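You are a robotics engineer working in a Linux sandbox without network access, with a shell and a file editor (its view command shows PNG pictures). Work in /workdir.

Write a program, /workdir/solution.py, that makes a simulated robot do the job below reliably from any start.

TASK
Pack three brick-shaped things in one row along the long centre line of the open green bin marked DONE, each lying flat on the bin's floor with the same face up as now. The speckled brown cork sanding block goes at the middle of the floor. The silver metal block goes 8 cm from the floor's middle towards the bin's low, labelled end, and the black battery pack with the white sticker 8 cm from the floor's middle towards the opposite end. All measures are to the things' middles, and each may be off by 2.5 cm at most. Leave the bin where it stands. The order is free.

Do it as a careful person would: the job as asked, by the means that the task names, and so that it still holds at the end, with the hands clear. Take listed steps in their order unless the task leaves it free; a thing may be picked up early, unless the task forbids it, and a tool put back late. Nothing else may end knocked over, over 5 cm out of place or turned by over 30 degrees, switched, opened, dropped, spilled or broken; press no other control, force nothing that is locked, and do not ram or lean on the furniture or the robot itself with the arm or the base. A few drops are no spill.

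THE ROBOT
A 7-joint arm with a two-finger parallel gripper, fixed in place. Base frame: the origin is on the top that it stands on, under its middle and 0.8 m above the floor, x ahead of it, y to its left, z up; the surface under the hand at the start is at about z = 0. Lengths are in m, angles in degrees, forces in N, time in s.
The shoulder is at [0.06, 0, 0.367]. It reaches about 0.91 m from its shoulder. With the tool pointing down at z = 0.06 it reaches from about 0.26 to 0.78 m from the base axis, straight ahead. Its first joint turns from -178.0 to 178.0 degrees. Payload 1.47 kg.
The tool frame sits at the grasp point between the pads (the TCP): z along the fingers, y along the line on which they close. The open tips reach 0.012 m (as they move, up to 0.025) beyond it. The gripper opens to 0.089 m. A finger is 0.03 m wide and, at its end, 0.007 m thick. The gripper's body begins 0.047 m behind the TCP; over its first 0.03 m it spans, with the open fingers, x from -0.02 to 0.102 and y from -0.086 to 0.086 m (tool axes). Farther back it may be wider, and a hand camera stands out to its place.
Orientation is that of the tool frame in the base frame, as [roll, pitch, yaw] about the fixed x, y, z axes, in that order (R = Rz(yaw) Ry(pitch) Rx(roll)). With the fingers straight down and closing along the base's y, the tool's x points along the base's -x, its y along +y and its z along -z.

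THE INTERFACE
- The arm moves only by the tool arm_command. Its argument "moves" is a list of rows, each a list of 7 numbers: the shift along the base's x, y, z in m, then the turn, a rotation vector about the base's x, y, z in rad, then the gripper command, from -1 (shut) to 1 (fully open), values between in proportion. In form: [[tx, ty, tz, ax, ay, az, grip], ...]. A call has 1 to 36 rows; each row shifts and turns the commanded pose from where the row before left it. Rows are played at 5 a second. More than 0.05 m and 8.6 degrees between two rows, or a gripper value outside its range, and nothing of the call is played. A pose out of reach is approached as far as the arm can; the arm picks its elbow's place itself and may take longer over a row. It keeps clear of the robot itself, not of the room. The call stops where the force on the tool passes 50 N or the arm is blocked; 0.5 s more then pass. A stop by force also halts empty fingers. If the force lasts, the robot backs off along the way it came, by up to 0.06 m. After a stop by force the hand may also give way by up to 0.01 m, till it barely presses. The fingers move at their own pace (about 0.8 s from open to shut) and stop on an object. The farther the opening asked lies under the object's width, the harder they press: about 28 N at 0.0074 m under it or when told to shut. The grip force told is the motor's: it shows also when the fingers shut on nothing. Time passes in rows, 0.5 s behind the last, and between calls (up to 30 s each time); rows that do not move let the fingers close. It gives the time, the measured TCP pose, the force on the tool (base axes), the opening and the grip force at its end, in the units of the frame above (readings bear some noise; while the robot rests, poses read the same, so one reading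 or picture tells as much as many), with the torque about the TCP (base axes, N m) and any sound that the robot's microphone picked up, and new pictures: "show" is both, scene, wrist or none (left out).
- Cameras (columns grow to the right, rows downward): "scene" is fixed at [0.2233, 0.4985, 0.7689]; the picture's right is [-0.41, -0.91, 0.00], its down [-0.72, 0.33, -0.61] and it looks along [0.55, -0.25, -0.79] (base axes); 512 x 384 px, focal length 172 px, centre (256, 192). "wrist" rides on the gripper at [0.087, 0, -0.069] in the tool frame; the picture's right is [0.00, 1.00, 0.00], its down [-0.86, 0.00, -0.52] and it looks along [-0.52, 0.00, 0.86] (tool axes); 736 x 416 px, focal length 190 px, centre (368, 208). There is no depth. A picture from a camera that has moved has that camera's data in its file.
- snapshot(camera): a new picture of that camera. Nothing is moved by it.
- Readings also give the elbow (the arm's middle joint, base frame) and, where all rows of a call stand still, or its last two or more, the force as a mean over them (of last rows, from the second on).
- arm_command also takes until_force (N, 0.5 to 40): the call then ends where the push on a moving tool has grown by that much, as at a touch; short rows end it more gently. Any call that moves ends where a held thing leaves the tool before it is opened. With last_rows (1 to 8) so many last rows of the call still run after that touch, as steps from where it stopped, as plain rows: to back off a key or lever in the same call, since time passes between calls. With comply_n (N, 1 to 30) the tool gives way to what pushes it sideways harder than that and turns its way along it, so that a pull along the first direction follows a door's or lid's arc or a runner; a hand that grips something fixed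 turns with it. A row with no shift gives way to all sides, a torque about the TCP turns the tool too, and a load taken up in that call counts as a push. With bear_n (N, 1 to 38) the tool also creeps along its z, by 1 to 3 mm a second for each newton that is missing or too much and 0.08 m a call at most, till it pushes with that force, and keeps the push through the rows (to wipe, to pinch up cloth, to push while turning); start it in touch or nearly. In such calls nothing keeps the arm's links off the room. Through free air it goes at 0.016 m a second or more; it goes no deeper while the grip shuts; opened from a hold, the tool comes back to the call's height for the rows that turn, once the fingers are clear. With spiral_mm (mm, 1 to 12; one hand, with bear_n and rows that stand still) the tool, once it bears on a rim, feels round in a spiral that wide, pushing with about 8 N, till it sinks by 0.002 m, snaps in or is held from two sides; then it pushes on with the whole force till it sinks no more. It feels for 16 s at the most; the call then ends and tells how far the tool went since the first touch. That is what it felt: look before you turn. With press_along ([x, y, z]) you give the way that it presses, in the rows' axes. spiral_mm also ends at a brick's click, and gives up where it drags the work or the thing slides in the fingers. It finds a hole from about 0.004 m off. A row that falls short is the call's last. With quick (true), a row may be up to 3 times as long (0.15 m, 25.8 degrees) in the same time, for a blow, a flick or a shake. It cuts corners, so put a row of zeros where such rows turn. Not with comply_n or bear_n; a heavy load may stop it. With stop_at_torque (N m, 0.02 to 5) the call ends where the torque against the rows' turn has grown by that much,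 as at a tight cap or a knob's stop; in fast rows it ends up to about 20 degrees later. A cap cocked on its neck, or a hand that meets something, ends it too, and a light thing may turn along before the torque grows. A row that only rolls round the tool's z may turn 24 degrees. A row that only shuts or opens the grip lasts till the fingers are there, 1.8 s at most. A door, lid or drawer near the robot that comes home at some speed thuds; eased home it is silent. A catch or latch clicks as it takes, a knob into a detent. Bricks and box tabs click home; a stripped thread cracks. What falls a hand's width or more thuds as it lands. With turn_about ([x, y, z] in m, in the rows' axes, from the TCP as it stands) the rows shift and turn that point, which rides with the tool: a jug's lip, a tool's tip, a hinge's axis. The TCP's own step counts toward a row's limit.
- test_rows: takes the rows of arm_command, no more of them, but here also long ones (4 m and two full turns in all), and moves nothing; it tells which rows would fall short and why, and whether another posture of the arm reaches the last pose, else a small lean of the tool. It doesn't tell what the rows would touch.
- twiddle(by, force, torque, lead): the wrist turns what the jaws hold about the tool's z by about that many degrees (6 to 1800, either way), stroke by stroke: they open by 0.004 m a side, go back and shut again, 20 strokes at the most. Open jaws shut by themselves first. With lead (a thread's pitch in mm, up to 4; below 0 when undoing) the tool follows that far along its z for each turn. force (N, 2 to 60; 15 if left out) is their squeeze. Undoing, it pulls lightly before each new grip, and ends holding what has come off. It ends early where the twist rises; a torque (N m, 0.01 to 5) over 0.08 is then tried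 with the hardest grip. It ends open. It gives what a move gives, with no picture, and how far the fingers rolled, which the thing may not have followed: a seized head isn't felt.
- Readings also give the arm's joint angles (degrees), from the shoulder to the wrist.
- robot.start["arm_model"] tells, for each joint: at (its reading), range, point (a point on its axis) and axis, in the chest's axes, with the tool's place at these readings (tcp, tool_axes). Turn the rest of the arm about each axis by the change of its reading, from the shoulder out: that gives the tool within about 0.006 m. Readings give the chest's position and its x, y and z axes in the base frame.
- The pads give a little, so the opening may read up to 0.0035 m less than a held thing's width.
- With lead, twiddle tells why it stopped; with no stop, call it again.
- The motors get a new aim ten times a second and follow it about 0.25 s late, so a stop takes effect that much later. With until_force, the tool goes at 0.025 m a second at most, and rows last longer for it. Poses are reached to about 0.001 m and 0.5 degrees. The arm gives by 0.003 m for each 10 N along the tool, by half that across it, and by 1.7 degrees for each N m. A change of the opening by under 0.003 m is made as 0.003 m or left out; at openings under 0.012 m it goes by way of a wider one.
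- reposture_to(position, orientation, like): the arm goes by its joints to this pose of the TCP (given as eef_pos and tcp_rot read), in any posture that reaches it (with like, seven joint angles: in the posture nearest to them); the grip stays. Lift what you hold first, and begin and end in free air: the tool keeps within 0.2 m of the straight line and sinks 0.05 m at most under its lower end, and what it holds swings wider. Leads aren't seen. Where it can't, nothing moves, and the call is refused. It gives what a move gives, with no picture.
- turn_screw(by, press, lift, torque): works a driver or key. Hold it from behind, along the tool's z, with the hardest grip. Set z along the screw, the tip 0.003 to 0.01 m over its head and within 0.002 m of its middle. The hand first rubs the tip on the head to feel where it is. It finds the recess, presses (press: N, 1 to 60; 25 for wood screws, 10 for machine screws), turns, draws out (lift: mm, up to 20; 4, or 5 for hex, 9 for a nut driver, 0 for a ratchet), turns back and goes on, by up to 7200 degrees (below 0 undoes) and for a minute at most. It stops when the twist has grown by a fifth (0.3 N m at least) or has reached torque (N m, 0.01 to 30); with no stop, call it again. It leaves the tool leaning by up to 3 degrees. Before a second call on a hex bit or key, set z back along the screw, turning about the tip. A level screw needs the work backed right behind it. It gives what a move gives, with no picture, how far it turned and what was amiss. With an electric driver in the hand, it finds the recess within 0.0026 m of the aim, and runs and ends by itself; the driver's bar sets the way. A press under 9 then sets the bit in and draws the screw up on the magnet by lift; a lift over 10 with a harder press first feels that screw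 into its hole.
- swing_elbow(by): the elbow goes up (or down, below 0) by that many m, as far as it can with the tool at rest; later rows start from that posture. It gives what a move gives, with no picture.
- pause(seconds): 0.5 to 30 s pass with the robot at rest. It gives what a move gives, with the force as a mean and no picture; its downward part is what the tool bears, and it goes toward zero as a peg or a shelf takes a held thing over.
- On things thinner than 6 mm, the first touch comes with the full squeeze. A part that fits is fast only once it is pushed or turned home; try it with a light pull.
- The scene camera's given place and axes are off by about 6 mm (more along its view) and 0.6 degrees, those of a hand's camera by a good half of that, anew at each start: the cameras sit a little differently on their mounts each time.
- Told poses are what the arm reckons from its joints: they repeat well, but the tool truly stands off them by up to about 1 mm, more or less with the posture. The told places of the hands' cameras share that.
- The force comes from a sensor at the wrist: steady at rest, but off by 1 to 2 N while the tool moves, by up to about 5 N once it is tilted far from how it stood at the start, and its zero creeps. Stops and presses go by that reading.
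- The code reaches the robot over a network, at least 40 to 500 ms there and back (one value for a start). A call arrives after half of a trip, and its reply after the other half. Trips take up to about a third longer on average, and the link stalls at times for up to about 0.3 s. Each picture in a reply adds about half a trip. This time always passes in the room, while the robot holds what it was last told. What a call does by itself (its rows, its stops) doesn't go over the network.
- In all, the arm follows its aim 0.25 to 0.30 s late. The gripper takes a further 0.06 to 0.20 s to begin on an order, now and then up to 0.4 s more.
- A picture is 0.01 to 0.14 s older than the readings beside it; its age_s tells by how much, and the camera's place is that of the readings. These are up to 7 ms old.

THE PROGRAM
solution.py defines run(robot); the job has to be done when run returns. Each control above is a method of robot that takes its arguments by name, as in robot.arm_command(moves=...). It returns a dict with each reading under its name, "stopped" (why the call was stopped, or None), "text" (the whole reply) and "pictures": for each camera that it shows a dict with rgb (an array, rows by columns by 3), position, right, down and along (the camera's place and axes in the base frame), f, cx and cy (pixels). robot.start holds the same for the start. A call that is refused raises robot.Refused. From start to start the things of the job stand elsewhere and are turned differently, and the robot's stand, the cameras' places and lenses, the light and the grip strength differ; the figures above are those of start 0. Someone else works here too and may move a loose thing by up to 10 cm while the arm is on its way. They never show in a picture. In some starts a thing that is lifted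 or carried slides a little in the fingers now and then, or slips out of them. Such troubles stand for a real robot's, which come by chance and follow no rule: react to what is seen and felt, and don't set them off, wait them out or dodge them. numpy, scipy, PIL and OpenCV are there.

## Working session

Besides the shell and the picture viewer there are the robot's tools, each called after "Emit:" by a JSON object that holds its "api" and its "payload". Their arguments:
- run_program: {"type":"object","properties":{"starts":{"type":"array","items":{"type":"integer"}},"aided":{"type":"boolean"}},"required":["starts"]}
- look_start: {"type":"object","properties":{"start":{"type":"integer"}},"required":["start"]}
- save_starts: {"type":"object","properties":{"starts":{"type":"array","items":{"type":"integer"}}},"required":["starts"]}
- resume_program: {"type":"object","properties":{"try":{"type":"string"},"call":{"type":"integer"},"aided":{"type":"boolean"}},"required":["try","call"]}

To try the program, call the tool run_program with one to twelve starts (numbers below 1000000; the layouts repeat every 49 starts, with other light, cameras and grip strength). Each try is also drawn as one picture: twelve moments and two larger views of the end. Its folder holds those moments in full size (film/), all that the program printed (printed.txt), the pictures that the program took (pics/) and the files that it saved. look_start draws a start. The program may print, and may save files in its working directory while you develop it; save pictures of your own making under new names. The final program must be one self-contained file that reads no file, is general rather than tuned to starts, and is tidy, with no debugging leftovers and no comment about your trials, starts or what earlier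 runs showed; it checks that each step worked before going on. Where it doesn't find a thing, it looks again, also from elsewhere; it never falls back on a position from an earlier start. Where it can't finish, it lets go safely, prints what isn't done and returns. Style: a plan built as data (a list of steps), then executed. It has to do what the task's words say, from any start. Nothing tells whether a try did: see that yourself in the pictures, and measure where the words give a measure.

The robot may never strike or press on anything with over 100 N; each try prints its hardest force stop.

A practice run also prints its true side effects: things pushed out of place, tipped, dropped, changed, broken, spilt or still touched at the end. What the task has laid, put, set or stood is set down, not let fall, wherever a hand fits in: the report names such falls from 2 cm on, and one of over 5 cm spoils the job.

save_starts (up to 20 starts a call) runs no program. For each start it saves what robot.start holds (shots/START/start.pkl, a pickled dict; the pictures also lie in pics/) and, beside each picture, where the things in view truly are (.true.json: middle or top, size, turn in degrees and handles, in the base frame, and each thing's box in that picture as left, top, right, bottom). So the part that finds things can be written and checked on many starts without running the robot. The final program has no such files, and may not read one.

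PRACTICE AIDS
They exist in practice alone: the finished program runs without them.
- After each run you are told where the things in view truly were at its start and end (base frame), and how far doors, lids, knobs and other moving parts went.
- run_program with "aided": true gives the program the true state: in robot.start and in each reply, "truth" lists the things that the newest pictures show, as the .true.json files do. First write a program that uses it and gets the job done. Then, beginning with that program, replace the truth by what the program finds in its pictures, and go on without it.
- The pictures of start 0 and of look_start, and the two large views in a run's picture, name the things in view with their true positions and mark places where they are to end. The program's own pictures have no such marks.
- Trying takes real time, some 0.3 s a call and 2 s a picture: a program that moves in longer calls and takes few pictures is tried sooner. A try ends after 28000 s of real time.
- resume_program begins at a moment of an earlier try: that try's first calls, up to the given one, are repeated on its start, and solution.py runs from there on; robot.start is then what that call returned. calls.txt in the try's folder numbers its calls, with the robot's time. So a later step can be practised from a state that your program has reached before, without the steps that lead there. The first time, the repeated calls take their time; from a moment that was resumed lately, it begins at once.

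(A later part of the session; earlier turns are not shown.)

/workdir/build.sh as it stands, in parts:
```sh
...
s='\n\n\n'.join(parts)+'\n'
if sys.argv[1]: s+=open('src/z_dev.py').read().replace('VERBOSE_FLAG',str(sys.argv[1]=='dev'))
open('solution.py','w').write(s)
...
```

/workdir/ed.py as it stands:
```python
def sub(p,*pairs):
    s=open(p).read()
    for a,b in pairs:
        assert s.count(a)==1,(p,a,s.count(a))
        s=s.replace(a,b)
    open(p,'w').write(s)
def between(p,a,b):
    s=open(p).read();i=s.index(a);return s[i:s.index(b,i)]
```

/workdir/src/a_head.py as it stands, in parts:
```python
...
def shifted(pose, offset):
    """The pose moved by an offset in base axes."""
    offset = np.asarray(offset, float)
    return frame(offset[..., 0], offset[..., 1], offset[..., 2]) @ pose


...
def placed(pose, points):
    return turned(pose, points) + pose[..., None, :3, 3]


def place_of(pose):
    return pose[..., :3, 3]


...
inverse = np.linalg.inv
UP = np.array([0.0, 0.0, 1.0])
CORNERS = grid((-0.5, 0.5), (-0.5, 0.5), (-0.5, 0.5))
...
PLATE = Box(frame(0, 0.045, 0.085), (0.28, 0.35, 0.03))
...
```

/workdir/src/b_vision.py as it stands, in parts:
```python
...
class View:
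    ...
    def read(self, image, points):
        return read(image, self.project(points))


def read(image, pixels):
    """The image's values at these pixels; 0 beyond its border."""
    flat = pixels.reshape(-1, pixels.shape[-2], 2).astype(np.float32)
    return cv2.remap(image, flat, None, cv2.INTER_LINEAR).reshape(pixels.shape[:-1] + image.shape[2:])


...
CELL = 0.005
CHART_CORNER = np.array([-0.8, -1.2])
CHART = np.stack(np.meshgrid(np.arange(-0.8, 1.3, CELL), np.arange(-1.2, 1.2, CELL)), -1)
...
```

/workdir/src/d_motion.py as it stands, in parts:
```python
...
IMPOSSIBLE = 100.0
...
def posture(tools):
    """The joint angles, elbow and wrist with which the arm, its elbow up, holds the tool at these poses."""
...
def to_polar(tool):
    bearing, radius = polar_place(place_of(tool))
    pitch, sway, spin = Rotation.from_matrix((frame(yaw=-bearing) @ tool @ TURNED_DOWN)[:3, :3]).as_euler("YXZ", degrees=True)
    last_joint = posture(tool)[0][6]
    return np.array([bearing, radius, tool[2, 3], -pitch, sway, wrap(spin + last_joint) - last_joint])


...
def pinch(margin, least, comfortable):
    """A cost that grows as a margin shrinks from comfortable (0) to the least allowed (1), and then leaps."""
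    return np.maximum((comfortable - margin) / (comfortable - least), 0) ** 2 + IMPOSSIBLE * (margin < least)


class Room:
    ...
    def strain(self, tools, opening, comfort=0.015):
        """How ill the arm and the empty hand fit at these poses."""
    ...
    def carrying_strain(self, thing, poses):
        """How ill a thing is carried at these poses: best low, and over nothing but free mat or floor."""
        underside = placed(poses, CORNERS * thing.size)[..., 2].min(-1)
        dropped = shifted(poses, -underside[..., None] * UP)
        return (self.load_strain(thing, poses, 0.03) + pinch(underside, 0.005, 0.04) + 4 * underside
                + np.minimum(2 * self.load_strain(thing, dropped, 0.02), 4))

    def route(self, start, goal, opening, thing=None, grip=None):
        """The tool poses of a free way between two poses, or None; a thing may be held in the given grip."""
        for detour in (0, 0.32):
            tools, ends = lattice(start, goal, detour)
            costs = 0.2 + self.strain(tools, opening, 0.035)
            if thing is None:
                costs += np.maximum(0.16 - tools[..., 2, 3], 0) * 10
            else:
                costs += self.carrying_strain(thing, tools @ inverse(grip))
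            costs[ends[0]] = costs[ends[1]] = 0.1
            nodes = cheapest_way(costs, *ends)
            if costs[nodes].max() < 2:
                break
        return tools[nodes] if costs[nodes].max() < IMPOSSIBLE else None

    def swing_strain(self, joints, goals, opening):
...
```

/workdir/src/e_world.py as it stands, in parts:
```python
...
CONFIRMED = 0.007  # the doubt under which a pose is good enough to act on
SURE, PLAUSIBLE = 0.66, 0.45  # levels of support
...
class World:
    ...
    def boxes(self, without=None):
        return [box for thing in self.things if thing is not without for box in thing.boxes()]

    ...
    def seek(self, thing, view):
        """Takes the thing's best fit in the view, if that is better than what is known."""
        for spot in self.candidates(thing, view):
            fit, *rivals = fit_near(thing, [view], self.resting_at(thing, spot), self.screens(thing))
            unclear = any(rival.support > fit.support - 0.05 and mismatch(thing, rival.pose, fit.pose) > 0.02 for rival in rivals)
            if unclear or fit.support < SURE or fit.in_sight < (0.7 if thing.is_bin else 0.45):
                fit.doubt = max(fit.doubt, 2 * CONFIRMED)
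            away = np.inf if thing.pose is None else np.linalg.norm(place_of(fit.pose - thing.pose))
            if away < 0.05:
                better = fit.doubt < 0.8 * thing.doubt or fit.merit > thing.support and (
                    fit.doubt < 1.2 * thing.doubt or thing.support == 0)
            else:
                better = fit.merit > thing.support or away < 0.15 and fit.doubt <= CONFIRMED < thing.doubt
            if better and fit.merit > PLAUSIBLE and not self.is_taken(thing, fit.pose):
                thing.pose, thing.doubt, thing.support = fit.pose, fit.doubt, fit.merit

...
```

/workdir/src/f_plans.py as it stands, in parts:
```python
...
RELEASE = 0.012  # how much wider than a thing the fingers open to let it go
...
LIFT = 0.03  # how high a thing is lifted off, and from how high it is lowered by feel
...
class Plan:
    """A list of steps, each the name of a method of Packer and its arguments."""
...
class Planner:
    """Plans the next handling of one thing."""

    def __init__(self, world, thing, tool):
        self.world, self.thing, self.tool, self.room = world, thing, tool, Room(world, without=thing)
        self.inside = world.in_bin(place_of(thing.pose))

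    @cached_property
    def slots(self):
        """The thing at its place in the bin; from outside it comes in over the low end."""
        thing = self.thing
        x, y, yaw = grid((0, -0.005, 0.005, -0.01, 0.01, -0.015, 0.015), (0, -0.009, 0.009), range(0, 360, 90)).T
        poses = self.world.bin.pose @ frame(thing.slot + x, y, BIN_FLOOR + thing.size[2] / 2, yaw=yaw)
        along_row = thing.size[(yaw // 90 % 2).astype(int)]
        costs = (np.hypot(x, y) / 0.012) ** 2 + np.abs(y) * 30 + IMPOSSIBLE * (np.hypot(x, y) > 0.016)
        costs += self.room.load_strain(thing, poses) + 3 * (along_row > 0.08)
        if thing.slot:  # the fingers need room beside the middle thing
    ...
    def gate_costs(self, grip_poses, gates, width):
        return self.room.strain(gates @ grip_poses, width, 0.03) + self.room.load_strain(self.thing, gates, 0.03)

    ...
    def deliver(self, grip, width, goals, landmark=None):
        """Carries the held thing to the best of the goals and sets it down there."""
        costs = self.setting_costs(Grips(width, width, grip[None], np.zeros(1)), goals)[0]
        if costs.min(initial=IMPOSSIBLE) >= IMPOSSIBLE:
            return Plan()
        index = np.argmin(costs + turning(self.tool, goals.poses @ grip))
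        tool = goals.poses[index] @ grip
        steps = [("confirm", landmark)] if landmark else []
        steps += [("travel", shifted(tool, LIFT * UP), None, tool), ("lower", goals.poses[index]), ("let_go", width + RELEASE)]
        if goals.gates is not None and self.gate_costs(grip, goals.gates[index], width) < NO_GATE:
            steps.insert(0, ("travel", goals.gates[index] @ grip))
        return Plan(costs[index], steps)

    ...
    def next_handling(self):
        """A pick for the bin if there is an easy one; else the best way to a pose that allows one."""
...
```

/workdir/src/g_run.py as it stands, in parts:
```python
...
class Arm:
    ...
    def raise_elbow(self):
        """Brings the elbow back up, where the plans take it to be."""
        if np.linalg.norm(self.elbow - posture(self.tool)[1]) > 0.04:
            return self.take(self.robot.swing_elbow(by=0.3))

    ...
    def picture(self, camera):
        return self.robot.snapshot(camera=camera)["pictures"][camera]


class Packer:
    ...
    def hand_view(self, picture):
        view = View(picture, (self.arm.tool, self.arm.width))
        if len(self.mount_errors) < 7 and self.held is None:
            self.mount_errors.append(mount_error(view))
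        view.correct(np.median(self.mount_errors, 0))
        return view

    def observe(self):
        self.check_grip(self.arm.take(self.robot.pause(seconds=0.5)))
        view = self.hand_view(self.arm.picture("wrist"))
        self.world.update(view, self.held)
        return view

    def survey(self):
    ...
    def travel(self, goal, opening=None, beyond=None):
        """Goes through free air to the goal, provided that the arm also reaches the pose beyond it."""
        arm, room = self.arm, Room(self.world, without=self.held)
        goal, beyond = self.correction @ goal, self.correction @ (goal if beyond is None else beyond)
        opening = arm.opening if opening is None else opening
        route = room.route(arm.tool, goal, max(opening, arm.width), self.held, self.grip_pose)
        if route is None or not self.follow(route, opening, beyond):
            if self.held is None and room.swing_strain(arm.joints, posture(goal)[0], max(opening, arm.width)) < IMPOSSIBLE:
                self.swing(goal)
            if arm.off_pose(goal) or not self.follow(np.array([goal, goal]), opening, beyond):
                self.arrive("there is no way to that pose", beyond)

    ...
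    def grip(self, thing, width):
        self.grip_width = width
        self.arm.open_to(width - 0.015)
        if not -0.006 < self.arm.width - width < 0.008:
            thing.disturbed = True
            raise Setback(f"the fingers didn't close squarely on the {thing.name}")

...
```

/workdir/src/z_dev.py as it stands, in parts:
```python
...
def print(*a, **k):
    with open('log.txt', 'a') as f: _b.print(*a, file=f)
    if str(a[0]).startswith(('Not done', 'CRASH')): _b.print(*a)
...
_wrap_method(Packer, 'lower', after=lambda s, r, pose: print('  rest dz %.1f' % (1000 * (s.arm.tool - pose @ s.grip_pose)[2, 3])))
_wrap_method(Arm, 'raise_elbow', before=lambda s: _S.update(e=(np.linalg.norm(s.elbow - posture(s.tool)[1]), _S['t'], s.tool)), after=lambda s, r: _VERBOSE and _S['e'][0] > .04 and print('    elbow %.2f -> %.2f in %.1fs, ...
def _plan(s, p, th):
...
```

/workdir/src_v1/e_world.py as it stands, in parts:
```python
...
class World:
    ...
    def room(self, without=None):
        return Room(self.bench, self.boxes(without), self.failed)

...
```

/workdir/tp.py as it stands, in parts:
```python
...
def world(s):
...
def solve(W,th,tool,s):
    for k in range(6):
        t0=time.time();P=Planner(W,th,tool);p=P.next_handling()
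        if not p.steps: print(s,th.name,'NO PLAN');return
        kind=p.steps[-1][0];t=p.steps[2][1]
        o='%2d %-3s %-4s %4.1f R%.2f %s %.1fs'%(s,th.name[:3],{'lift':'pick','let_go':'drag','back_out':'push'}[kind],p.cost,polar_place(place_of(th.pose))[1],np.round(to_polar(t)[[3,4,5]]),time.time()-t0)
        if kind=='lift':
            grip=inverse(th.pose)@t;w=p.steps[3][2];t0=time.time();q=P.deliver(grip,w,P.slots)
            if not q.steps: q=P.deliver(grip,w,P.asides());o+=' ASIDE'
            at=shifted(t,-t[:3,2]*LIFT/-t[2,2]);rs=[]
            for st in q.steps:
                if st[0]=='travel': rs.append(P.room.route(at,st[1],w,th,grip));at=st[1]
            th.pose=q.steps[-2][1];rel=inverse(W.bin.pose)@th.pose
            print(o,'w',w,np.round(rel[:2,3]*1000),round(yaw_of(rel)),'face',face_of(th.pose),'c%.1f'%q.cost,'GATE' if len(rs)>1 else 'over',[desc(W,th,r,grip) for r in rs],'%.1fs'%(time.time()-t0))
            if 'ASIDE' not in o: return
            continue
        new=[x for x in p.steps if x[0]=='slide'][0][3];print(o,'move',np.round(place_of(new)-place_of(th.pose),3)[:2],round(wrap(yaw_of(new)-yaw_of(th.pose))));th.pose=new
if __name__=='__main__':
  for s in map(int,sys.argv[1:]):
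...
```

Emit:
{"api": "run_program", "payload": {"starts": [2,5,9,13], "aided": true}}

```text
start 2: the program ran to its end; ended at 221 s after 132 calls; force stops 0; side effects: none; picture: runs/012_start2/film.png
truly, at the start (base frame, m): sanding block middle [0.68, 0.059, 0.015], turned 90.0 degrees; riveted parts bin top [0.41, 0.272, 0.004], turned 71.0 degrees; hinge block middle [0.65, 0.245, 0.011], turned 0.0 degrees; battery pack middle [0.096, 0.276, 0.023], turned -22.0 degrees; parts bin middle [0.41, 0.272, 0.045], turned 71.0 degrees
truly, at the end (base frame, m): sanding block middle [0.406, 0.265, 0.019], turned 71.0 degrees; riveted parts bin top [0.41, 0.272, 0.004], turned 71.0 degrees; hinge block middle [0.491, 0.244, 0.015], turned 71.0 degrees; battery pack middle [0.33, 0.299, 0.027], turned 161.0 degrees; parts bin middle [0.41, 0.272, 0.045], turned 71.0 degrees; upholstery bench first drawer middle [0.47, 0.213, -0.124], slid to 0.011 (shut 0.0, open 0.331)
truly, parts that move: upholstery bench first drawer slides from 0 (shut) to 331 (open) mm: 11 at the start, 11 to 11 on the way, 11 at the end

start 5: the program ran to its end; ended at 274 s after 153 calls; force stops 0; side effects: none; picture: runs/012_start5/film.png
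truly, at the start (base frame, m): sanding block middle [0.787, 0.09, 0.015], turned 90.0 degrees; riveted parts bin top [0.392, 0.075, 0.004], turned 109.0 degrees; hinge block middle [0.673, 0.241, 0.011], turned 0.0 degrees; battery pack middle [0.007, 0.272, 0.023], turned 126.0 degrees; parts bin middle [0.392, 0.075, 0.045], turned 109.0 degrees; air cell middle [0.37, -0.198, 0.017]; air cell middle [0.57, -0.198, 0.017]; air cell middle [0.171, -0.198, 0.017]; air cell middle [0.77, -0.198, 0.017]
truly, at the end (base frame, m): sanding block middle [0.392, 0.075, 0.019], turned -72.0 degrees; riveted parts bin top [0.392, 0.075, 0.004], turned 108.0 degrees; hinge block middle [0.47, 0.101, 0.015], turned 108.0 degrees; battery pack middle [0.31, 0.045, 0.027], turned -162.0 degrees; parts bin middle [0.392, 0.075, 0.045], turned 108.0 degrees; air cell middle [0.37, -0.198, 0.017]; air cell middle [0.171, -0.198, 0.017]; air cell middle [0.57, -0.198, 0.017]; upholstery bench first drawer middle [0.47, 0.213, -0.124], slid to 0.011 (shut 0.0, open 0.331)
truly, parts that move: upholstery bench first drawer slides from 0 (shut) to 331 (open) mm: 11 at the start, 11 to 11 on the way, 11 at the end

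start 9: the program ran to its end; ended at 158 s after 105 calls; force stops 0; side effects: none; picture: runs/012_start9/film.png
truly, at the start (base frame, m): sanding block middle [0.547, -0.512, 0.015], turned 45.0 degrees; riveted parts bin top [0.369, -0.209, 0.004], turned -118.0 degrees; hinge block middle [0.597, -0.391, 0.011], turned -45.0 degrees; battery pack middle [0.294, 0.161, 0.023], turned -89.0 degrees; parts bin middle [0.369, -0.209, 0.045], turned -118.0 degrees; air cell middle [0.122, -0.402, 0.017]; upholstery bench first drawer middle [0.483, -0.182, -0.124], slid to 0.011 (shut 0.0, open 0.331)
truly, at the end (base frame, m): sanding block middle [0.365, -0.207, 0.019], turned 62.0 degrees; riveted parts bin top [0.369, -0.209, 0.004], turned -118.0 degrees; hinge block middle [0.291, -0.171, 0.015], turned 62.0 degrees; battery pack middle [0.44, -0.246, 0.027], turned -28.0 degrees; parts bin middle [0.369, -0.209, 0.045], turned -118.0 degrees; upholstery bench first drawer middle [0.483, -0.182, -0.124], slid to 0.011 (shut 0.0, open 0.331); air cell middle [0.122, -0.402, 0.017]; air cell middle [0.263, -0.543, 0.017]
truly, parts that move: upholstery bench first drawer slides from 0 (shut) to 331 (open) mm: 11 at the start, 11 to 11 on the way, 11 at the end

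start 13: the program ran to its end; ended at 139 s after 88 calls; force stops 0; side effects: none; picture: runs/012_start13/film.png
truly, at the start (base frame, m): sanding block middle [0.613, -0.314, 0.015], turned 45.0 degrees; riveted parts bin top [0.334, -0.329, 0.004], turned 140.0 degrees; hinge block middle [0.572, -0.169, 0.011], turned -45.0 degrees; battery pack middle [0.288, 0.061, 0.023], turned -27.0 degrees; parts bin middle [0.334, -0.329, 0.045], turned 140.0 degrees; upholstery bench first drawer middle [0.483, -0.182, -0.124], slid to 0.011 (shut 0.0, open 0.331)
truly, at the end (base frame, m): sanding block middle [0.34, -0.321, 0.019], turned -40.0 degrees; riveted parts bin top [0.334, -0.329, 0.004], turned 140.0 degrees; hinge block middle [0.389, -0.264, 0.015], turned -40.0 degrees; battery pack middle [0.279, -0.395, 0.027], turned 50.0 degrees; parts bin middle [0.334, -0.329, 0.045], turned 140.0 degrees; air cell middle [0.122, -0.402, 0.017]; air cell middle [-0.02, -0.261, 0.017]; air cell middle [0.263, -0.543, 0.017]
truly, parts that move: upholstery bench first drawer slides from 0 (shut) to 331 (open) mm: 11 at the start, 11 to 11 on the way, 11 at the end
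```

```bash
cd /workdir && ls runs/012_start2; for s in 2 5 9; do echo "== $s"; grep -v "pic\| at \[\|TOUCH\|grip w" runs/012_start$s/log.txt | cut -c1-140; done
```

```text
calls.txt
film
film.png
log.txt
pics
printed.txt
solution.py
views.jsonl
== 2
  t4 swung
t29 PLAN batter 1.4 deliver [85. -9.] yaw 90 face 0 gate
    elbow 0.05 -> 0.05 in 1.7s, tool moved 0.6 dq [-23.   2.  21.  -2. -15.   5.  14.]
Packing the battery pack: the bin isn't where it was; planning anew.
t42 PLAN batter 0.0 deliver [-222.  253.] yaw 90 face 0 over
  rest dz 0.1
    elbow 0.04 -> 0.02 in 2.2s, tool moved 0.5 dq [ 5.  0. -7. -0.  4.  1. -4.]
t79 PLAN batter 0.5 deliver [85.  0.] yaw -90 face 0 gate
  rest dz 0.4
t106 PLAN batter 0.0 err 0.0033 
Packing the cork sanding block: the fingers didn't close squarely on the cork sanding block; planning anew.
t154 PLAN cork s 3.7 deliver [0. 9.] yaw -90 face 0 gate
  rest dz 0.1
t174 PLAN cork s 0.0 err 0.0079 
t192 PLAN silver 0.3 deliver [-85.   0.] yaw -90 face 0 gate
    elbow 0.05 -> 0.01 in 1.9s, tool moved 0.3 dq [-4.  0.  5. -0. -5.  0.  3.]
  rest dz 0.5
t211 PLAN silver 0.0 err 0.0102 
All three things lie in their places in the bin.
== 5
  t8 swung
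    elbow 0.05 -> 0.05 in 1.0s, tool moved 0.5 dq [-28.  -2.  28.  -0.  11.   1.  -9.]
t39 PLAN batter 0.3 deliver [85.  0.] yaw -90 face 0 gate
    elbow 0.08 -> 0.06 in 2.0s, tool moved 0.8 dq [-38.   4.  34.  -1. -22.   4.  17.]
Packing the battery pack: the bin isn't where it was; planning anew.
t52 PLAN batter 0.0 deliver [  57. -479.] yaw -3 face 0 over
Packing the battery pack: the arm fell short; planning anew.
t54 PLAN batter 0.0 deliver [   8. -470.] yaw -3 face 0 over
  rest dz 29.4
    elbow 0.05 -> 0.05 in 1.1s, tool moved 0.3 dq [ 16.  -1. -18.  -0. -10.   1.   8.]
  t76 swung
t109 PLAN batter 0.0 deliver [-245.   48.] yaw -3 face 0 over
  rest dz 3.8
    elbow 0.05 -> 0.01 in 2.5s, tool moved 0.5 dq [ 5.  0. -4. -0.  7. -0. -5.]
t145 PLAN batter 0.3 deliver [85.  0.] yaw -90 face 0 gate
  rest dz 0.0
t171 PLAN batter 0.0 err 0.0071 
    elbow 0.05 -> 0.02 in 2.3s, tool moved 0.3 dq [  8.   1. -10.  -0.  12.   1.  -7.]
t198 PLAN cork s 0.0 deliver [0. 0.] yaw 90 face 0 gate
    elbow 0.09 -> 0.05 in 1.9s, tool moved 0.6 dq [ 15.   2. -17.   0.  14.  -1.  -8.]
  rest dz 0.3
  t223 swung
t226 PLAN cork s 0.0 err 0.0014 
t244 PLAN silver 0.2 deliver [-85.   0.] yaw -90 face 0 gate
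    elbow 0.08 -> 0.06 in 1.7s, tool moved 1.0 dq [-20.   2.  20.  -1. -24.   3.  16.]
  rest dz 0.0
  t265 swung
t267 PLAN silver 0.0 err 0.0028 
All three things lie in their places in the bin.
== 9
  t4 swung
Packing the battery pack: the battery pack isn't where it was; planning anew.
  t39 swung
t54 PLAN batter 1.4 deliver [80. -0.] yaw -90 face 0 gate
    elbow 0.09 -> 0.09 in 1.2s, tool moved 0.3 dq [  40.  -10.  -10.   -2.  142.   37. -108.]
  rest dz 3.8
  t76 swung
t78 PLAN batter 0.0 err 0.0008 
t97 PLAN cork s 4.7 deliver [-5. -0.] yaw 90 face 0 over
  rest dz 0.9
  t112 swung
t114 PLAN cork s 0.0 err 0.0046 
  t118 swung
t130 PLAN silver 0.2 deliver [-85.  -0.] yaw -90 face 0 gate
  rest dz 6.5
  t150 swung
t152 PLAN silver 0.0 err 0.0082 
All three things lie in their places in the bin.
```

```bash
cd /workdir && sed -n 16,44p runs/012_start5/log.txt | cut -c1-165; echo; grep -n -B7 -A12 "squarely" runs/012_start2/log.txt | cut -c1-165; echo; sed -n 6,32p runs/012_start9/log.txt | cut -c1-165
```

```text
    pic4 W | bin d20 s0.56 e(-297,-167)-88 | bat d3 s0.75 e(-570,142,-10)-74 | cor d13 s0.84 e(-3,6,0)0 | sil d6 s0.95 e(0,3,0)-0
Packing the battery pack: the bin isn't where it was; planning anew.
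t52 PLAN batter 0.0 deliver [  57. -479.] yaw -3 face 0 over
Packing the battery pack: the arm fell short; planning anew.
t54 PLAN batter 0.0 deliver [   8. -470.] yaw -3 face 0 over
  t56 at [ 10.63   0.48   0.07 -19.73  -2.68   7.44] dq [ 2.  0. -2. -0.  1. -0. -1.]
      stop: stopped in row 3: TOUCH [0.5328, 0.0915, 0.0672] F [0.0, 0.2, -2.4] w 0.0747
  rest dz 29.4
    elbow 0.05 -> 0.05 in 1.1s, tool moved 0.3 dq [ 16.  -1. -18.  -0. -10.   1.   8.]
  t71 at [-78.66   0.18   0.23 -14.81  -2.4  -45.01] dq [ 51. -19. -50.  -3. -35.  15.  35.]
    pic5 W | bin d16 s0.67 e(-3,-7)1 | bat d3 s0.75 e(-36,-14,-3)-0 TILT90 | cor d13 s0.84 e(-3,6,0)0 | sil d6 s0.95 e(0,3,0)-0
  t76 swung
  t77 at [  5.88   0.3    0.24  14.93   1.49 -48.41] dq [-0.  0.  1.  0.  1. -0. -1.]
    pic6 W | bin d5 s0.93 e(-1,-2)1 | bat d14 s0.00 e(-36,-14,-3)-0 TILT90 | cor d13 s0.84 e(-3,6,0)0 | sil d6 s0.95 e(0,3,0)-0
  t84 at [10.56  0.39  0.23 30.   -0.    0.  ] dq [  4.   0.  -7.  -0. -13.   0.   9.]
    pic7 W | bin d5 s0.93 e(-1,-2)1 | bat d14 s0.00 e(-36,-14,-3)-0 TILT90 | cor d8 s0.83 e(3,-1,0)-0 | sil d6 s0.95 e(0,3,0)-0
  t91 at [ 8.83  0.47  0.14  0.    0.   82.72] dq [ 16.   1. -16.  -0.  10.   0.  -7.]
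    pic8 W | bin d5 s0.93 e(-1,-2)1 | bat d14 s0.00 e(-36,-14,-3)-0 TILT90 | cor d6 s0.96 e(2,1,0)0 | sil d6 s0.95 e(0,3,0)-0
t92 PLAN batter 2.8 pick [ 11.13   0.51   0.05 -36.87  -2.68   8.46]
  t100 at [ 11.46   0.56   0.1  -36.88  -2.48   8.19] dq [  7.   2. -22.  -1.  19.   1.  -6.]
    pic9 W | bin d5 s0.93 e(-1,-2)1 | bat d4 s0.82 e(2,1,2)-3 TILT90 | cor d6 s0.96 e(2,1,0)0 | sil d6 s0.95 e(0,3,0)-0
  grip w 0.0764 of 0.075 27.9 F [0.6, 0.2, 0.5]
t109 PLAN batter 0.0 deliver [-245.   48.] yaw -3 face 0 over
  t114 at [  8.52   0.59   0.05 -10.74  54.2  102.69] dq [-5.  0.  9. -1. -6. -3. -4.]
      stop: stopped in row 11: TOUCH [0.6436, 0.0873, 0.0266] F [0.3, 0.7, -1.4] w 0.0764
  rest dz 3.8
  t128 at [10.48  0.54  0.13 15.    0.    0.  ] dq [ 22.   2. -20.  -1.  29.   3. -21.]
    pic10 W | bin d5 s0.93 e(-1,-2)1 | bat d3 s0.98 e(-0,-1,-1)-0 | cor d5 s0.77 e(1,-1,0)0 | sil d3 s0.96 e(0,-0,0)0
t129 PLAN batter 1.0 pick [ 10.44   0.59   0.04  -0.57   9.98 -86.72]

37-    pic9 W | bin d6 s0.68 e(-2,1)0 | bat d3 s0.98 e(-1,1,-1)0 | cor d4 s0.77 e(-0,-0,0)0 | sil d3 s0.91 e(-0,0,0)-0
38-t106 PLAN batter 0.0 err 0.0033 
39-  t113 at [ 5.22  0.58  0.15 15.    0.05 27.2 ] dq [ 15.   1. -15.  -0.  18.   1. -13.]
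40-    pic10 W | bin d6 s0.68 e(-2,1)0 | bat d3 s0.98 e(-1,1,-1)0 | cor d3 s0.96 e(-0,1,0)-0 | sil d3 s0.91 e(-0,0,0)-0
41-t114 PLAN cork s 4.5 pick [ 3.21  0.62  0.03  0.57  9.98 86.72]
42-  t118 at [ 2.09  0.62  0.1   0.37  9.99 87.86] dq [-1.  0.  2. -0. -0. -0. -1.]
43-    pic11 W | bin d6 s0.68 e(-2,1)0 | bat d3 s0.98 e(-1,1,-1)0 | cor d3 s0.96 e(-1,1,0)-0 | sil d3 s0.91 e(-0,0,0)-0
44:Packing the cork sanding block: the fingers didn't close squarely on the cork sanding block; planning anew.
45-  t132 at [ 5.29  0.58  0.15 15.    0.05 27.2 ] dq [ 13.   1. -13.  -0.  16.   1. -11.]
46-    pic12 W | bin d6 s0.68 e(-2,1)0 | bat d3 s0.98 e(-1,1,-1)0 | cor d3 s0.96 e(-1,1,0)0 | sil d3 s0.91 e(-0,0,0)-0
47-  t138 at [13.44  0.63  0.34 14.98 -0.73 24.26] dq [ 14.   1. -17.  -0.   8.   0.  -5.]
48-    pic13 W | bin d6 s0.68 e(-2,1)0 | bat d3 s0.98 e(-1,1,-1)0 | cor d3 s0.96 e(-1,1,0)0 | sil d3 s0.91 e(-0,0,0)-0
49-t140 PLAN cork s 4.5 pick [ 8.46  0.65  0.03  1.48  9.89 81.45]
50-  t144 at [ 7.41  0.65  0.1   1.3   9.92 82.52] dq [-1.  0.  2. -0. -0. -0. -1.]
51-    pic14 W | bin d6 s0.68 e(-2,1)0 | bat d3 s0.98 e(-1,1,-1)0 | cor d3 s0.96 e(-1,1,0)0 | sil d3 s0.91 e(-0,0,0)-0
52-  grip w 0.0619 of 0.062 20.6 F [0.3, 0.1, 0.6]
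53-t154 PLAN cork s 3.7 deliver [0. 9.] yaw -90 face 0 gate
54-  t158 at [19.45  0.56  0.07  6.21  7.99 51.39] dq [ 1.  0. -1. -0.  6.  0. -6.]
55-    pic15 W | bin d6 s0.68 e(-2,1)0 | bat d3 s0.98 e(-1,1,-1)0 | cor d3 s0.96 e(113,-92,-12)18 | sil d3 s0.91 e(-0,0,0)-0
56-  t163 at [35.44  0.41  0.06  8.16  5.97 35.4 ] dq [-8.  0.  9. -1.  7. -1. -7.]

  t20 at [ 32.85   0.32   0.13 -14.99  -0.47 136.75] dq [-31.   1.  30.  -0.  -6.   0.   4.]
    pic2 W | bin d4 s0.92 e(-1,-0)0 | bat d3 s0.93 e(-1,-0,-1)-1 | cor d7 s0.96 e(-3,-0,0)0 | sil d20 s0.58 e(14,-0,0)89
t21 PLAN batter 2.7 pick [  35.21    0.29    0.04   11.76   16.29 -126.58]
  t34 at [  31.08    0.27    0.1    10.54   17.09 -122.35] dq [-39.   0.  43.  -4.  25.   4. -21.]
    pic3 W | bin d4 s0.92 e(-1,-0)0 | bat d2 s0.90 e(-1,-2,-1)-0 | cor d7 s0.96 e(-3,-0,0)0 | sil d14 s0.61 e(-539,448,0)-2
Packing the battery pack: the battery pack isn't where it was; planning anew.
  t39 swung
  t40 at [  19.53    0.32    0.13  -14.99    0.48 -136.79] dq [-7. -0.  6.  0. -1.  0.  1.]
    pic4 W | bin d4 s0.92 e(-1,-0)0 | bat d3 s0.97 e(-1,-0,-1)-1 | cor d7 s0.96 e(-3,-0,0)0 | sil d14 s0.61 e(-539,448,0)-2
t42 PLAN batter 2.5 pick [  18.75    0.28    0.04    6.87   18.83 -110.46]
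  t45 at [  13.98    0.27    0.1     5.22   19.33 -105.44] dq [ 18.   1. -14.  -3.  16.   1. -14.]
    pic5 W | bin d4 s0.92 e(-1,-0)0 | bat d3 s0.73 e(-1,-2,-1)-1 | cor d7 s0.96 e(-3,-0,0)0 | sil d14 s0.61 e(-539,448,0)-2
  grip w 0.0752 of 0.075 20.8 F [0.4, -1.1, 2.3]
t54 PLAN batter 1.4 deliver [80. -0.] yaw -90 face 0 gate
    elbow 0.09 -> 0.09 in 1.2s, tool moved 0.3 dq [  40.  -10.  -10.   -2.  142.   37. -108.]
  t59 at [-40.66   0.18   0.08 -20.02  -4.51  12.18] dq [ 36.   0. -36.   0.  -1.  -0.   1.]
    pic6 W | bin d4 s0.92 e(-1,-0)0 | bat d3 s0.73 e(122,193,-10)-65 | cor d7 s0.96 e(-3,-0,0)0 | sil d14 s0.61 e(-539,448,0)-2
  t67 at [-33.05   0.45   0.07 -20.42  -1.88   5.03] dq [ 25.   4. -26.  -1.  20.   2. -14.]
      stop: stopped in row 11: TOUCH [0.4364, -0.2452, 0.0463] F [0.0, -0.1, -1.8] w 0.0752
  rest dz 3.8
  t76 swung
  t77 at [-33.09   0.42   0.19  15.     0.    -0.  ] dq [ 8. -0. -8.  0. -1.  0.  1.]
    pic7 W | bin d4 s0.92 e(-1,-0)0 | bat d4 s0.97 e(-1,-0,-1)0 | cor d7 s0.96 e(-3,-0,0)0 | sil d14 s0.73 e(-2,-2,0)-1
t78 PLAN batter 0.0 err 0.0008 
  t82 at [-46.62   0.66   0.15  15.     0.    -0.  ] dq [ 4.  0. -5. -0.  6.  0. -4.]
    pic8 W | bin d4 s0.92 e(-1,-0)0 | bat d4 s0.97 e(-1,-0,-1)0 | cor d3 s0.96 e(-1,-1,0)-0 | sil d4 s0.93 e(-1,-1,0)-0
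t84 PLAN cork s 5.3 pick [-46.52   0.71   0.03  -0.     0.   -88.61]
```

```bash
cd /workdir && export OMP_NUM_THREADS=1 && python - <<'E'
from ed import *
sub('src/g_run.py',
 ("""        view = self.hand_view(self.arm.picture("wrist"))
""","""        view = self.hand_view(self.arm.picture("wrist"))
        if self.held:
            self.held.pose = self.arm.tool @ inverse(self.grip_pose)
"""),
 ("posture(self.tool)[1]) > 0.04","posture(self.tool)[1]) > 0.08"))
sub('src/z_dev.py',("_S['e'][0] > .04","_S['e'][0] > .08"))
sub('src/e_world.py',
 ("""            else:
                better = fit.merit > thing.support or away < 0.15 and fit.doubt <= CONFIRMED < thing.doubt
""","""            elif away < 0.15:
                better = fit.merit > thing.support or fit.doubt <= CONFIRMED < thing.doubt
            else:
                better = thing.pose is None or fit.merit > max(thing.support, SURE)
"""))
E
cat > tr.py <<'E'
# draw carrying routes from above: tr.py out start:thing ...
exec(open('tp.py').read().split("if __name__")[0])
def canvas(W):
    im=np.zeros((CHART.shape[0],CHART.shape[1],3),np.uint8);im[W.bench.inside>0]=(70,110,60);im[W.bench.clutter_gap<=0]=(40,40,40)
    for b in [PLATE,*W.boxes()]:
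        cv2.fillConvexPoly(im,cv2.convexHull(((placed(b.pose,CORNERS*b.size)[:,:2]-CHART_CORNER)/CELL).astype(int)),(200,200,200) if b is not PLATE else (0,0,0))
    return im
def px(p): return tuple((((p[:2]-CHART_CORNER)/CELL+.5)*2).astype(int))
ims=[]
for a in sys.argv[2:]:
    s,k=map(int,a.split(':'));W,tool=world(s);th=W.bricks[k]
    P=Planner(W,th,tool);p=P.next_handling();t=p.steps[2][1];grip=inverse(th.pose)@t;w=p.steps[3][2];q=P.deliver(grip,w,P.slots)
    im=cv2.resize(canvas(W),None,fx=2,fy=2);at=shifted(t,-t[:3,2]*LIFT/-t[2,2])
    for st in q.steps:
        if st[0]=='travel':
            r=P.room.route(at,st[1],w,th,grip);at=st[1];h=r@inverse(grip)
            for x,y in zip(r,h):
                z=placed(y,CORNERS*th.size)[:,2].min();cv2.circle(im,px(place_of(y)),2,(0,int(max(0,255-1500*max(z-.05,0))),255),-1);cv2.line(im,px(place_of(x)),px(placed(x,np.array([[.04,0,0]]))[0]),(255,128,0),1)
            print(a,len(r),np.round(to_polar(r[0]),2),np.round(to_polar(r[-1]),2),'max strain %.1f carry %.1f'%(P.room.strain(r,w,.035).max(),P.room.carrying_strain(th,h).max()))
    c=px(place_of(W.bin.pose)*.6);im=cv2.getRectSubPix(im,(360,360),tuple(map(float,c)))[::-1].copy();cv2.putText(im,a,(4,16),0,.5,(0,255,255),1);ims.append(im)
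while len(ims)%3: ims.append(ims[0]*0)
cv2.imwrite(sys.argv[1],np.vstack([np.hstack(ims[i:i+3]) for i in range(0,len(ims),3)]))
E
python tr.py v/a.png 1:0 3:1 6:0 24:0 29:0 27:0
```

```text
1:0 36 [ 57.06   0.22   0.07  -7.57   6.55 -40.62] [-85.55   0.28   0.08   0.62  -9.98  93.6 ] max strain 0.7 carry 4.8
1:0 17 [-85.55   0.28   0.08   0.62  -9.98  93.6 ] [-39.88   0.38   0.07  -6.74  -7.4   47.45] max strain 0.1 carry 4.7
3:1 30 [  21.12    0.29    0.06   -0.      0.   -111.12] [-12.87   0.27   0.07   0.     0.   106.87] max strain 0.5 carry 0.9
3:1 10 [-12.87   0.27   0.07   0.     0.   106.87] [-5.78  0.46  0.06  0.    0.   99.78] max strain 0.2 carry 4.4
6:0 22 [60.51  0.34  0.07  0.    0.   39.49] [ 3.75  0.3   0.08  0.    0.   66.25] max strain 0.9 carry 0.9
6:0 13 [ 3.75  0.3   0.08  0.    0.   66.25] [35.4   0.48  0.07  0.    0.   34.6 ] max strain 0.1 carry 4.4
24:0 30 [ 25.9    0.27   0.07  -0.     0.   146.1 ] [-53.05   0.33   0.08  -0.     0.   -86.95] max strain 1.4 carry 2.1
24:0 14 [-53.05   0.33   0.08  -0.     0.   -86.95] [ -12.16    0.42    0.07   -0.      0.   -127.84] max strain 0.1 carry 4.4
29:0 25 [ 13.28   0.22   0.07  -9.61   2.79 -16.05] [-66.36   0.34   0.07  -5.14  -8.59  58.97] max strain 0.3 carry 4.6
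27:0 26 [ -11.86    0.65    0.07   -0.      0.   -121.14] [ -55.25    0.34    0.08   -0.      0.   -112.75] max strain 0.5 carry 0.9
27:0 13 [ -55.25    0.34    0.08   -0.      0.   -112.75] [ -25.38    0.51    0.07   -0.      0.   -142.62] max strain 0.2 carry 4.4
```

View /workdir/v/a.png

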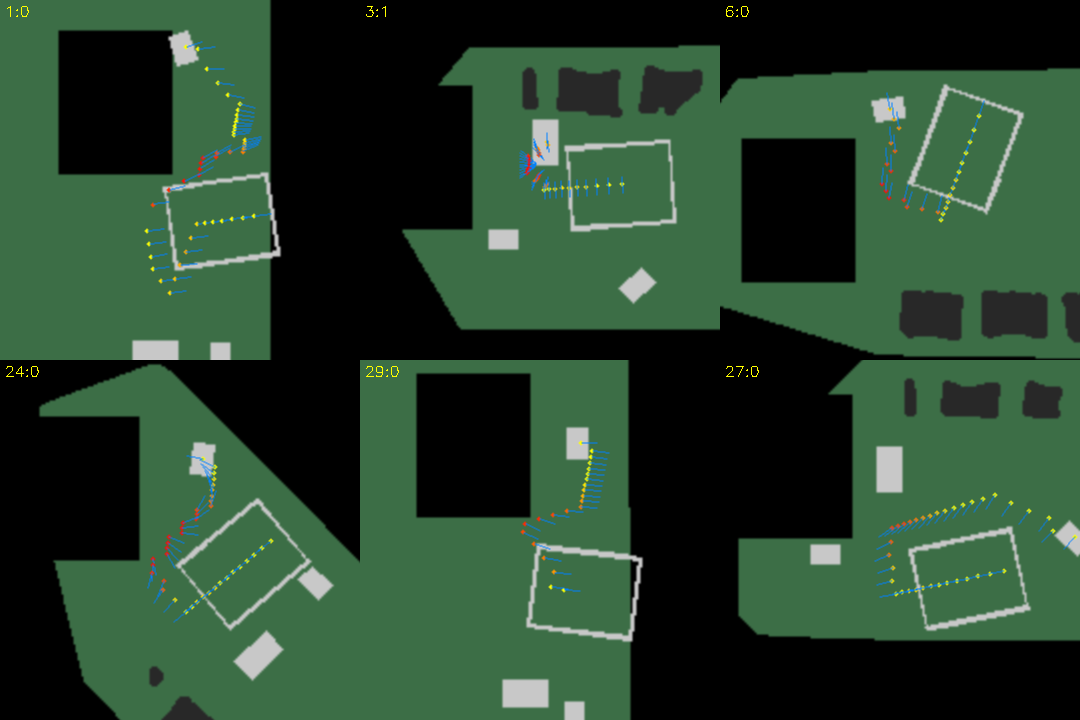

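```bash
cd /workdir && export OMP_NUM_THREADS=1 && python - <<'E'
from ed import *
sub('src/d_motion.py',
 ("pinch(underside, 0.005, 0.04) + 4 * underside","pinch(underside, 0.005, 0.04) + (underside / 0.1) ** 2"),
 ('"""The tool poses of a free way between two poses, or None; a thing may be held in the given grip."""','"""The cost and the tool poses of the best way between two poses; a thing may be held in the given grip."""'),
 ("        return tools[nodes] if costs[nodes].max() < IMPOSSIBLE else None\n","        return costs[nodes].sum() if costs[nodes].max() < IMPOSSIBLE else np.inf, tools[nodes]\n"))
sub('src/g_run.py',
 ("        route = room.route(","        cost, route = room.route("),("if route is None or not self.follow","if cost == np.inf or not self.follow"))
f='src/f_plans.py'
sub(f,(between(f,'        steps = [("confirm", landmark)] if','    @cached_property\n    def later_grips'),'''        over = shifted(tool, LIFT * UP)
        steps = [("confirm", landmark)] if landmark else []
        steps += [("travel", over, None, tool), ("lower", goals.poses[index]), ("let_go", width + RELEASE)]
        if goals.gates is not None:
            gate = goals.gates[index] @ grip
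            direct, *by_gate = (self.room.route(*ends, width, self.thing, grip)[0]
                                for ends in ((self.tool, over), (self.tool, gate), (gate, over)))
            if sum(by_gate) + self.gate_costs(grip, goals.gates[index], width) < direct + 3:
                steps.insert(0, ("travel", gate))
        return Plan(costs[index], steps)

'''))
sub('tp.py',("w=p.steps[3][2];t0=time.time();q=","w=p.steps[3][2];t0=time.time();P.tool=shifted(t,-t[:3,2]*LIFT/-t[2,2]);q="),("P.room.route(at,st[1],w,th,grip))","P.room.route(at,st[1],w,th,grip)[1])"))
sub('tr.py',("w=p.steps[3][2];q=","w=p.steps[3][2];P.tool=shifted(t,-t[:3,2]*LIFT/-t[2,2]);q="),("P.room.route(at,st[1],w,th,grip);","P.room.route(at,st[1],w,th,grip)[1];"))
E
python tp.py 1 3 6 24 27 29 0| cut -c1-150; ./build.sh dev
cat > lg.sh <<'E'
#!/bin/bash
# lg.sh run : compact logs
for d in runs/$1*; do echo "== ${d#runs/}"; grep -v "^    pic\| at \[\|TOUCH\|grip w\|swung\|elbow\|rest dz -\?[0-2]\.\|All three" $d/log.txt | sed 's/Packing the //; s/; planning anew.//; s/cork sanding block/cork/g; s/battery pack/battery/g; s/silver block/silver/g; s/  */ /g' | cut -c1-${2:-130}; done
E
chmod +x lg.sh
```

```text
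 1 bat pick  2.8 R0.21 [ -7.   7. -42.] 0.5s w 0.075 [80.  0.] 90 face 0 c1.8 over ['29 z0.10'] 2.3s
 1 cor pick  0.7 R0.58 [ -0.   0. -94.] 0.5s w 0.062 [-5.  0.] 90 face 0 c0.7 over ['16 z0.07'] 1.0s
 1 sil pick  0.6 R0.63 [  -0.    0. -109.] 0.6s w 0.07 [-85.   0.] -90 face 0 c0.2 over ['15 z0.07'] 0.9s
 3 bat pick  1.0 R0.57 [ -0.  -0. -19.] 0.5s w 0.075 [85.  0.] -90 face 0 c0.3 over ['21 z0.07'] 1.1s
 3 cor pick  1.0 R0.28 [  -0.    0. -111.] 0.6s w 0.062 [-5. -0.] -90 face 0 c0.3 over ['10 z0.07'] 0.6s
 3 sil pick  0.9 R0.23 [ -7.   7. -45.] 0.5s w 0.07 [-85.   0.] -90 face 0 c0.2 over ['14 z0.07'] 0.6s
 6 bat pick  1.0 R0.34 [ 0.  0. 39.] 0.5s w 0.075 [85.  0.] 90 face 0 c0.3 over ['12 z0.10'] 0.9s
 6 cor drag  6.4 R0.78 [15.  0. 90.] 1.7s move [-0.09  0.  ] 0
 6 cor pick  0.5 R0.69 [ -0. -10. -90.] 0.6s w 0.062 [-5.  0.] 90 face 0 c0.3 over ['16 z0.07'] 1.3s
 6 sil drag  4.2 R0.77 [ 19.  -5. -15.] 2.0s move [-0.09  0.  ] 0
 6 sil pick  0.8 R0.68 [  -0.    0. -108.] 0.5s w 0.07 [-85.   0.] -90 face 0 c0.2 over ['19 z0.08'] 0.9s
24 bat pick  1.0 R0.27 [ -0.   0. 146.] 0.5s w 0.075 [85. -0.] -90 face 0 c0.3 GATE ['26 z0.10', '14 z0.07'] 2.4s
24 cor pick  0.4 R0.54 [ -0. -10. -91.] 0.6s w 0.062 [-5. -0.] 90 face 0 c0.3 over ['13 z0.06'] 0.9s
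24 sil drag  4.0 R0.56 [ -0.  -0. -25.] 1.7s move [ 0.045 -0.078] 0
24 sil pick  0.7 R0.63 [  -0.    0. -110.] 0.5s w 0.07 [-85.   0.] -90 face 0 c0.2 GATE ['14 z0.04', '7 z0.07'] 0.9s
27 bat pick  0.9 R0.65 [  -0.    0. -121.] 0.5s w 0.075 [85.  0.] -90 face 0 c0.4 over ['11 z0.10'] 1.0s
27 cor pick  1.4 R0.18 [ -7. -19.  69.] 0.5s w 0.062 [-5.  0.] 90 face 0 c0.3 over ['21 z0.08'] 1.5s
27 sil pick  1.2 R0.18 [-20.   2.  -6.] 0.5s w 0.07 [-85.   0.] -90 face 0 c0.2 over ['15 z0.07'] 0.6s
29 bat pick  5.1 R0.21 [-10.   3. -16.] 0.5s w 0.075 [85.  0.] 90 face 0 c4.3 over ['23 z0.10'] 1.6s
29 cor pick  4.3 R0.58 [ -1. -10. -97.] 0.6s w 0.062 [-5.  0.] -90 face 0 c4.3 over ['14 z0.12'] 1.2s
29 sil pick  7.0 R0.66 [  -0.    0. -107.] 0.5s w 0.07 [-80.   0.] 90 face 0 c6.6 over ['14 z0.10'] 0.8s
 0 bat pick  5.2 R0.40 [ -0.  -0. -18.] 0.5s w 0.075 [85.  0.] 90 face 0 c4.3 over ['15 z0.10'] 1.4s
 0 cor pick  4.7 R0.59 [ -0.   0. -95.] 0.6s w 0.062 [0. 0.] 90 face 0 c4.5 over ['16 z0.10'] 1.3s
 0 sil drag  9.6 R0.83 [ 39. -11. -13.] 1.6s move [-0.09  0.  ] -30
 0 sil pick  5.2 R0.75 [  15.   13. -140.] 0.4s w 0.07 [-85.   0.] 90 face 0 c4.2 over ['22 z0.11'] 1.4s
1645 solution.py
```

Emit:
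{"api": "run_program", "payload": {"starts": [0,6,15,20,33,43], "aided": true}}

```text
start 0: the program ran to its end; ended at 289 s after 154 calls; force stops 0; side effects: none; picture: runs/013_start0/film.png
truly, at the start (base frame, m): sanding block middle [0.648, 0.049, 0.015], turned 90.0 degrees; riveted parts bin top [0.312, 0.105, 0.004], turned -23.0 degrees; hinge block middle [0.86, 0.239, 0.011], turned 0.0 degrees; battery pack middle [0.172, 0.385, 0.023], turned 56.0 degrees; air cell middle [0.42, -0.148, 0.017]; air cell middle [0.62, -0.148, 0.017]; air cell middle [0.221, -0.148, 0.017]; parts bin middle [0.312, 0.105, 0.045], turned -23.0 degrees
truly, at the end (base frame, m): sanding block middle [0.307, 0.098, 0.019], turned 157.0 degrees; riveted parts bin top [0.311, 0.102, 0.004], turned -23.0 degrees; hinge block middle [0.274, 0.02, 0.015], turned 156.0 degrees; battery pack middle [0.342, 0.18, 0.027], turned 67.0 degrees; parts bin middle [0.311, 0.102, 0.045], turned -23.0 degrees; air cell middle [0.42, -0.148, 0.017]; air cell middle [0.221, -0.148, 0.017]; air cell middle [0.62, -0.148, 0.017]
truly, parts that move: upholstery bench first drawer slides from 0 (shut) to 331 (open) mm: 11 at the start, 11 to 11 on the way, 11 at the end

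start 6: the program ran to its end; ended at 261 s after 167 calls; force stops 0; side effects: none; picture: runs/013_start6/film.png
truly, at the start (base frame, m): sanding block middle [0.835, -0.001, 0.015], turned 90.0 degrees; riveted parts bin top [0.422, 0.198, 0.004], turned -20.0 degrees; hinge block middle [0.796, 0.211, 0.011], turned 0.0 degrees; battery pack middle [0.228, 0.297, 0.023], turned 100.0 degrees; parts bin middle [0.422, 0.198, 0.045], turned -20.0 degrees
truly, at the end (base frame, m): sanding block middle [0.421, 0.192, 0.019], turned 160.0 degrees; riveted parts bin top [0.422, 0.198, 0.004], turned -20.0 degrees; hinge block middle [0.39, 0.119, 0.015], turned -20.0 degrees; battery pack middle [0.453, 0.278, 0.027], turned 71.0 degrees; parts bin middle [0.422, 0.198, 0.045], turned -20.0 degrees; upholstery bench first drawer middle [0.62, 0.213, -0.124], slid to 0.011 (shut 0.0, open 0.331); air cell middle [0.52, -0.198, 0.017]; air cell middle [0.321, -0.198, 0.017]
truly, parts that move: upholstery bench first drawer slides from 0 (shut) to 331 (open) mm: 11 at the start, 11 to 11 on the way, 11 at the end

start 15: the program ran to its end; ended at 345 s after 182 calls; force stops 0; side effects: none; picture: runs/013_start15/film.png
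truly, at the start (base frame, m): sanding block middle [0.133, -0.8, 0.015], turned 0.0 degrees; riveted parts bin top [0.22, -0.401, 0.004], turned -174.0 degrees; hinge block middle [0.39, -0.78, 0.011], turned -90.0 degrees; battery pack middle [0.173, -0.082, 0.023], turned 9.0 degrees; parts bin middle [0.22, -0.401, 0.045], turned -174.0 degrees
truly, at the end (base frame, m): sanding block middle [0.213, -0.401, 0.019], turned 7.0 degrees; riveted parts bin top [0.215, -0.401, 0.004], turned -172.0 degrees; hinge block middle [0.205, -0.317, 0.015], turned 8.0 degrees; battery pack middle [0.23, -0.488, 0.027], turned -84.0 degrees; parts bin middle [0.215, -0.401, 0.045], turned -172.0 degrees; air cell middle [-0.148, -0.42, 0.017]; air cell middle [-0.148, -0.22, 0.017]

start 20: the program ran to its end; ended at 264 s after 154 calls; force stops 0; side effects: none; picture: runs/013_start20/film.png
truly, at the start (base frame, m): sanding block middle [0.892, 0.123, 0.015], turned 90.0 degrees; riveted parts bin top [0.383, -0.017, 0.004], turned -159.0 degrees; hinge block middle [0.668, 0.204, 0.011], turned 0.0 degrees; battery pack middle [0.3, 0.239, 0.023], turned -100.0 degrees; parts bin middle [0.383, -0.017, 0.045], turned -159.0 degrees; air cell middle [0.52, -0.248, 0.017]; air cell middle [0.321, -0.248, 0.017]; air cell middle [0.72, -0.248, 0.017]
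truly, at the end (base frame, m): sanding block middle [0.382, -0.01, 0.019], turned -159.0 degrees; riveted parts bin top [0.383, -0.017, 0.004], turned -160.0 degrees; hinge block middle [0.353, 0.062, 0.015], turned 21.0 degrees; battery pack middle [0.413, -0.095, 0.027], turned -69.0 degrees; parts bin middle [0.383, -0.017, 0.045], turned -160.0 degrees; air cell middle [0.52, -0.248, 0.017]; air cell middle [0.321, -0.248, 0.017]; air cell middle [0.72, -0.248, 0.017]
truly, parts that move: upholstery bench first drawer slides from 0 (shut) to 331 (open) mm: 11 at the start, 11 to 11 on the way, 11 at the end

start 33: the program ran to its end; ended at 580 s after 388 calls; force stops 0; side effects: none; picture: runs/013_start33/film.png
truly, at the start (base frame, m): sanding block middle [-0.057, 0.197, 0.015], turned -90.0 degrees; riveted parts bin top [0.398, 0.088, 0.004], turned -126.0 degrees; battery pack middle [0.284, -0.154, 0.023], turned -154.0 degrees; parts bin middle [0.398, 0.088, 0.045], turned -126.0 degrees
truly, at the end (base frame, m): sanding block middle [0.399, 0.088, 0.019], turned -126.0 degrees; riveted parts bin top [0.398, 0.088, 0.004], turned -126.0 degrees; battery pack middle [0.467, 0.035, 0.027], turned 144.0 degrees; parts bin middle [0.398, 0.088, 0.045], turned -126.0 degrees; air cell middle [0.43, 0.398, 0.017]; air cell middle [0.23, 0.398, 0.017]
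truly, parts that move: upholstery bench first drawer slides from 0 (shut) to 331 (open) mm: 11 at the start, 11 to 11 on the way, 11 at the end
Not done: the silver block isn't in its place.

start 43: the program ran to its end; ended at 227 s after 131 calls; force stops 0; side effects: none; picture: runs/013_start43/film.png
truly, at the start (base frame, m): sanding block middle [0.055, -0.176, 0.015], turned 0.0 degrees; riveted parts bin top [0.037, 0.393, 0.004], turned -180.0 degrees; hinge block middle [0.201, -0.152, 0.011], turned -90.0 degrees; battery pack middle [0.199, 0.477, 0.023], turned -94.0 degrees; parts bin middle [0.037, 0.393, 0.045], turned -180.0 degrees
truly, at the end (base frame, m): sanding block middle [0.038, 0.391, 0.019], turned -179.0 degrees; riveted parts bin top [0.037, 0.393, 0.004], turned -180.0 degrees; hinge block middle [0.035, 0.479, 0.015], turned 1.0 degrees; battery pack middle [0.038, 0.306, 0.027], turned -90.0 degrees; parts bin middle [0.037, 0.393, 0.045], turned -180.0 degrees; air cell middle [-0.198, 0.43, 0.017]; air cell middle [-0.198, 0.23, 0.017]; neck pad middle [-0.23, 0.65, 0.025]
truly, parts that move: upholstery bench first drawer slides from 0 (shut) to 331 (open) mm: 11 at the start, 11 to 11 on the way, 11 at the end
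```

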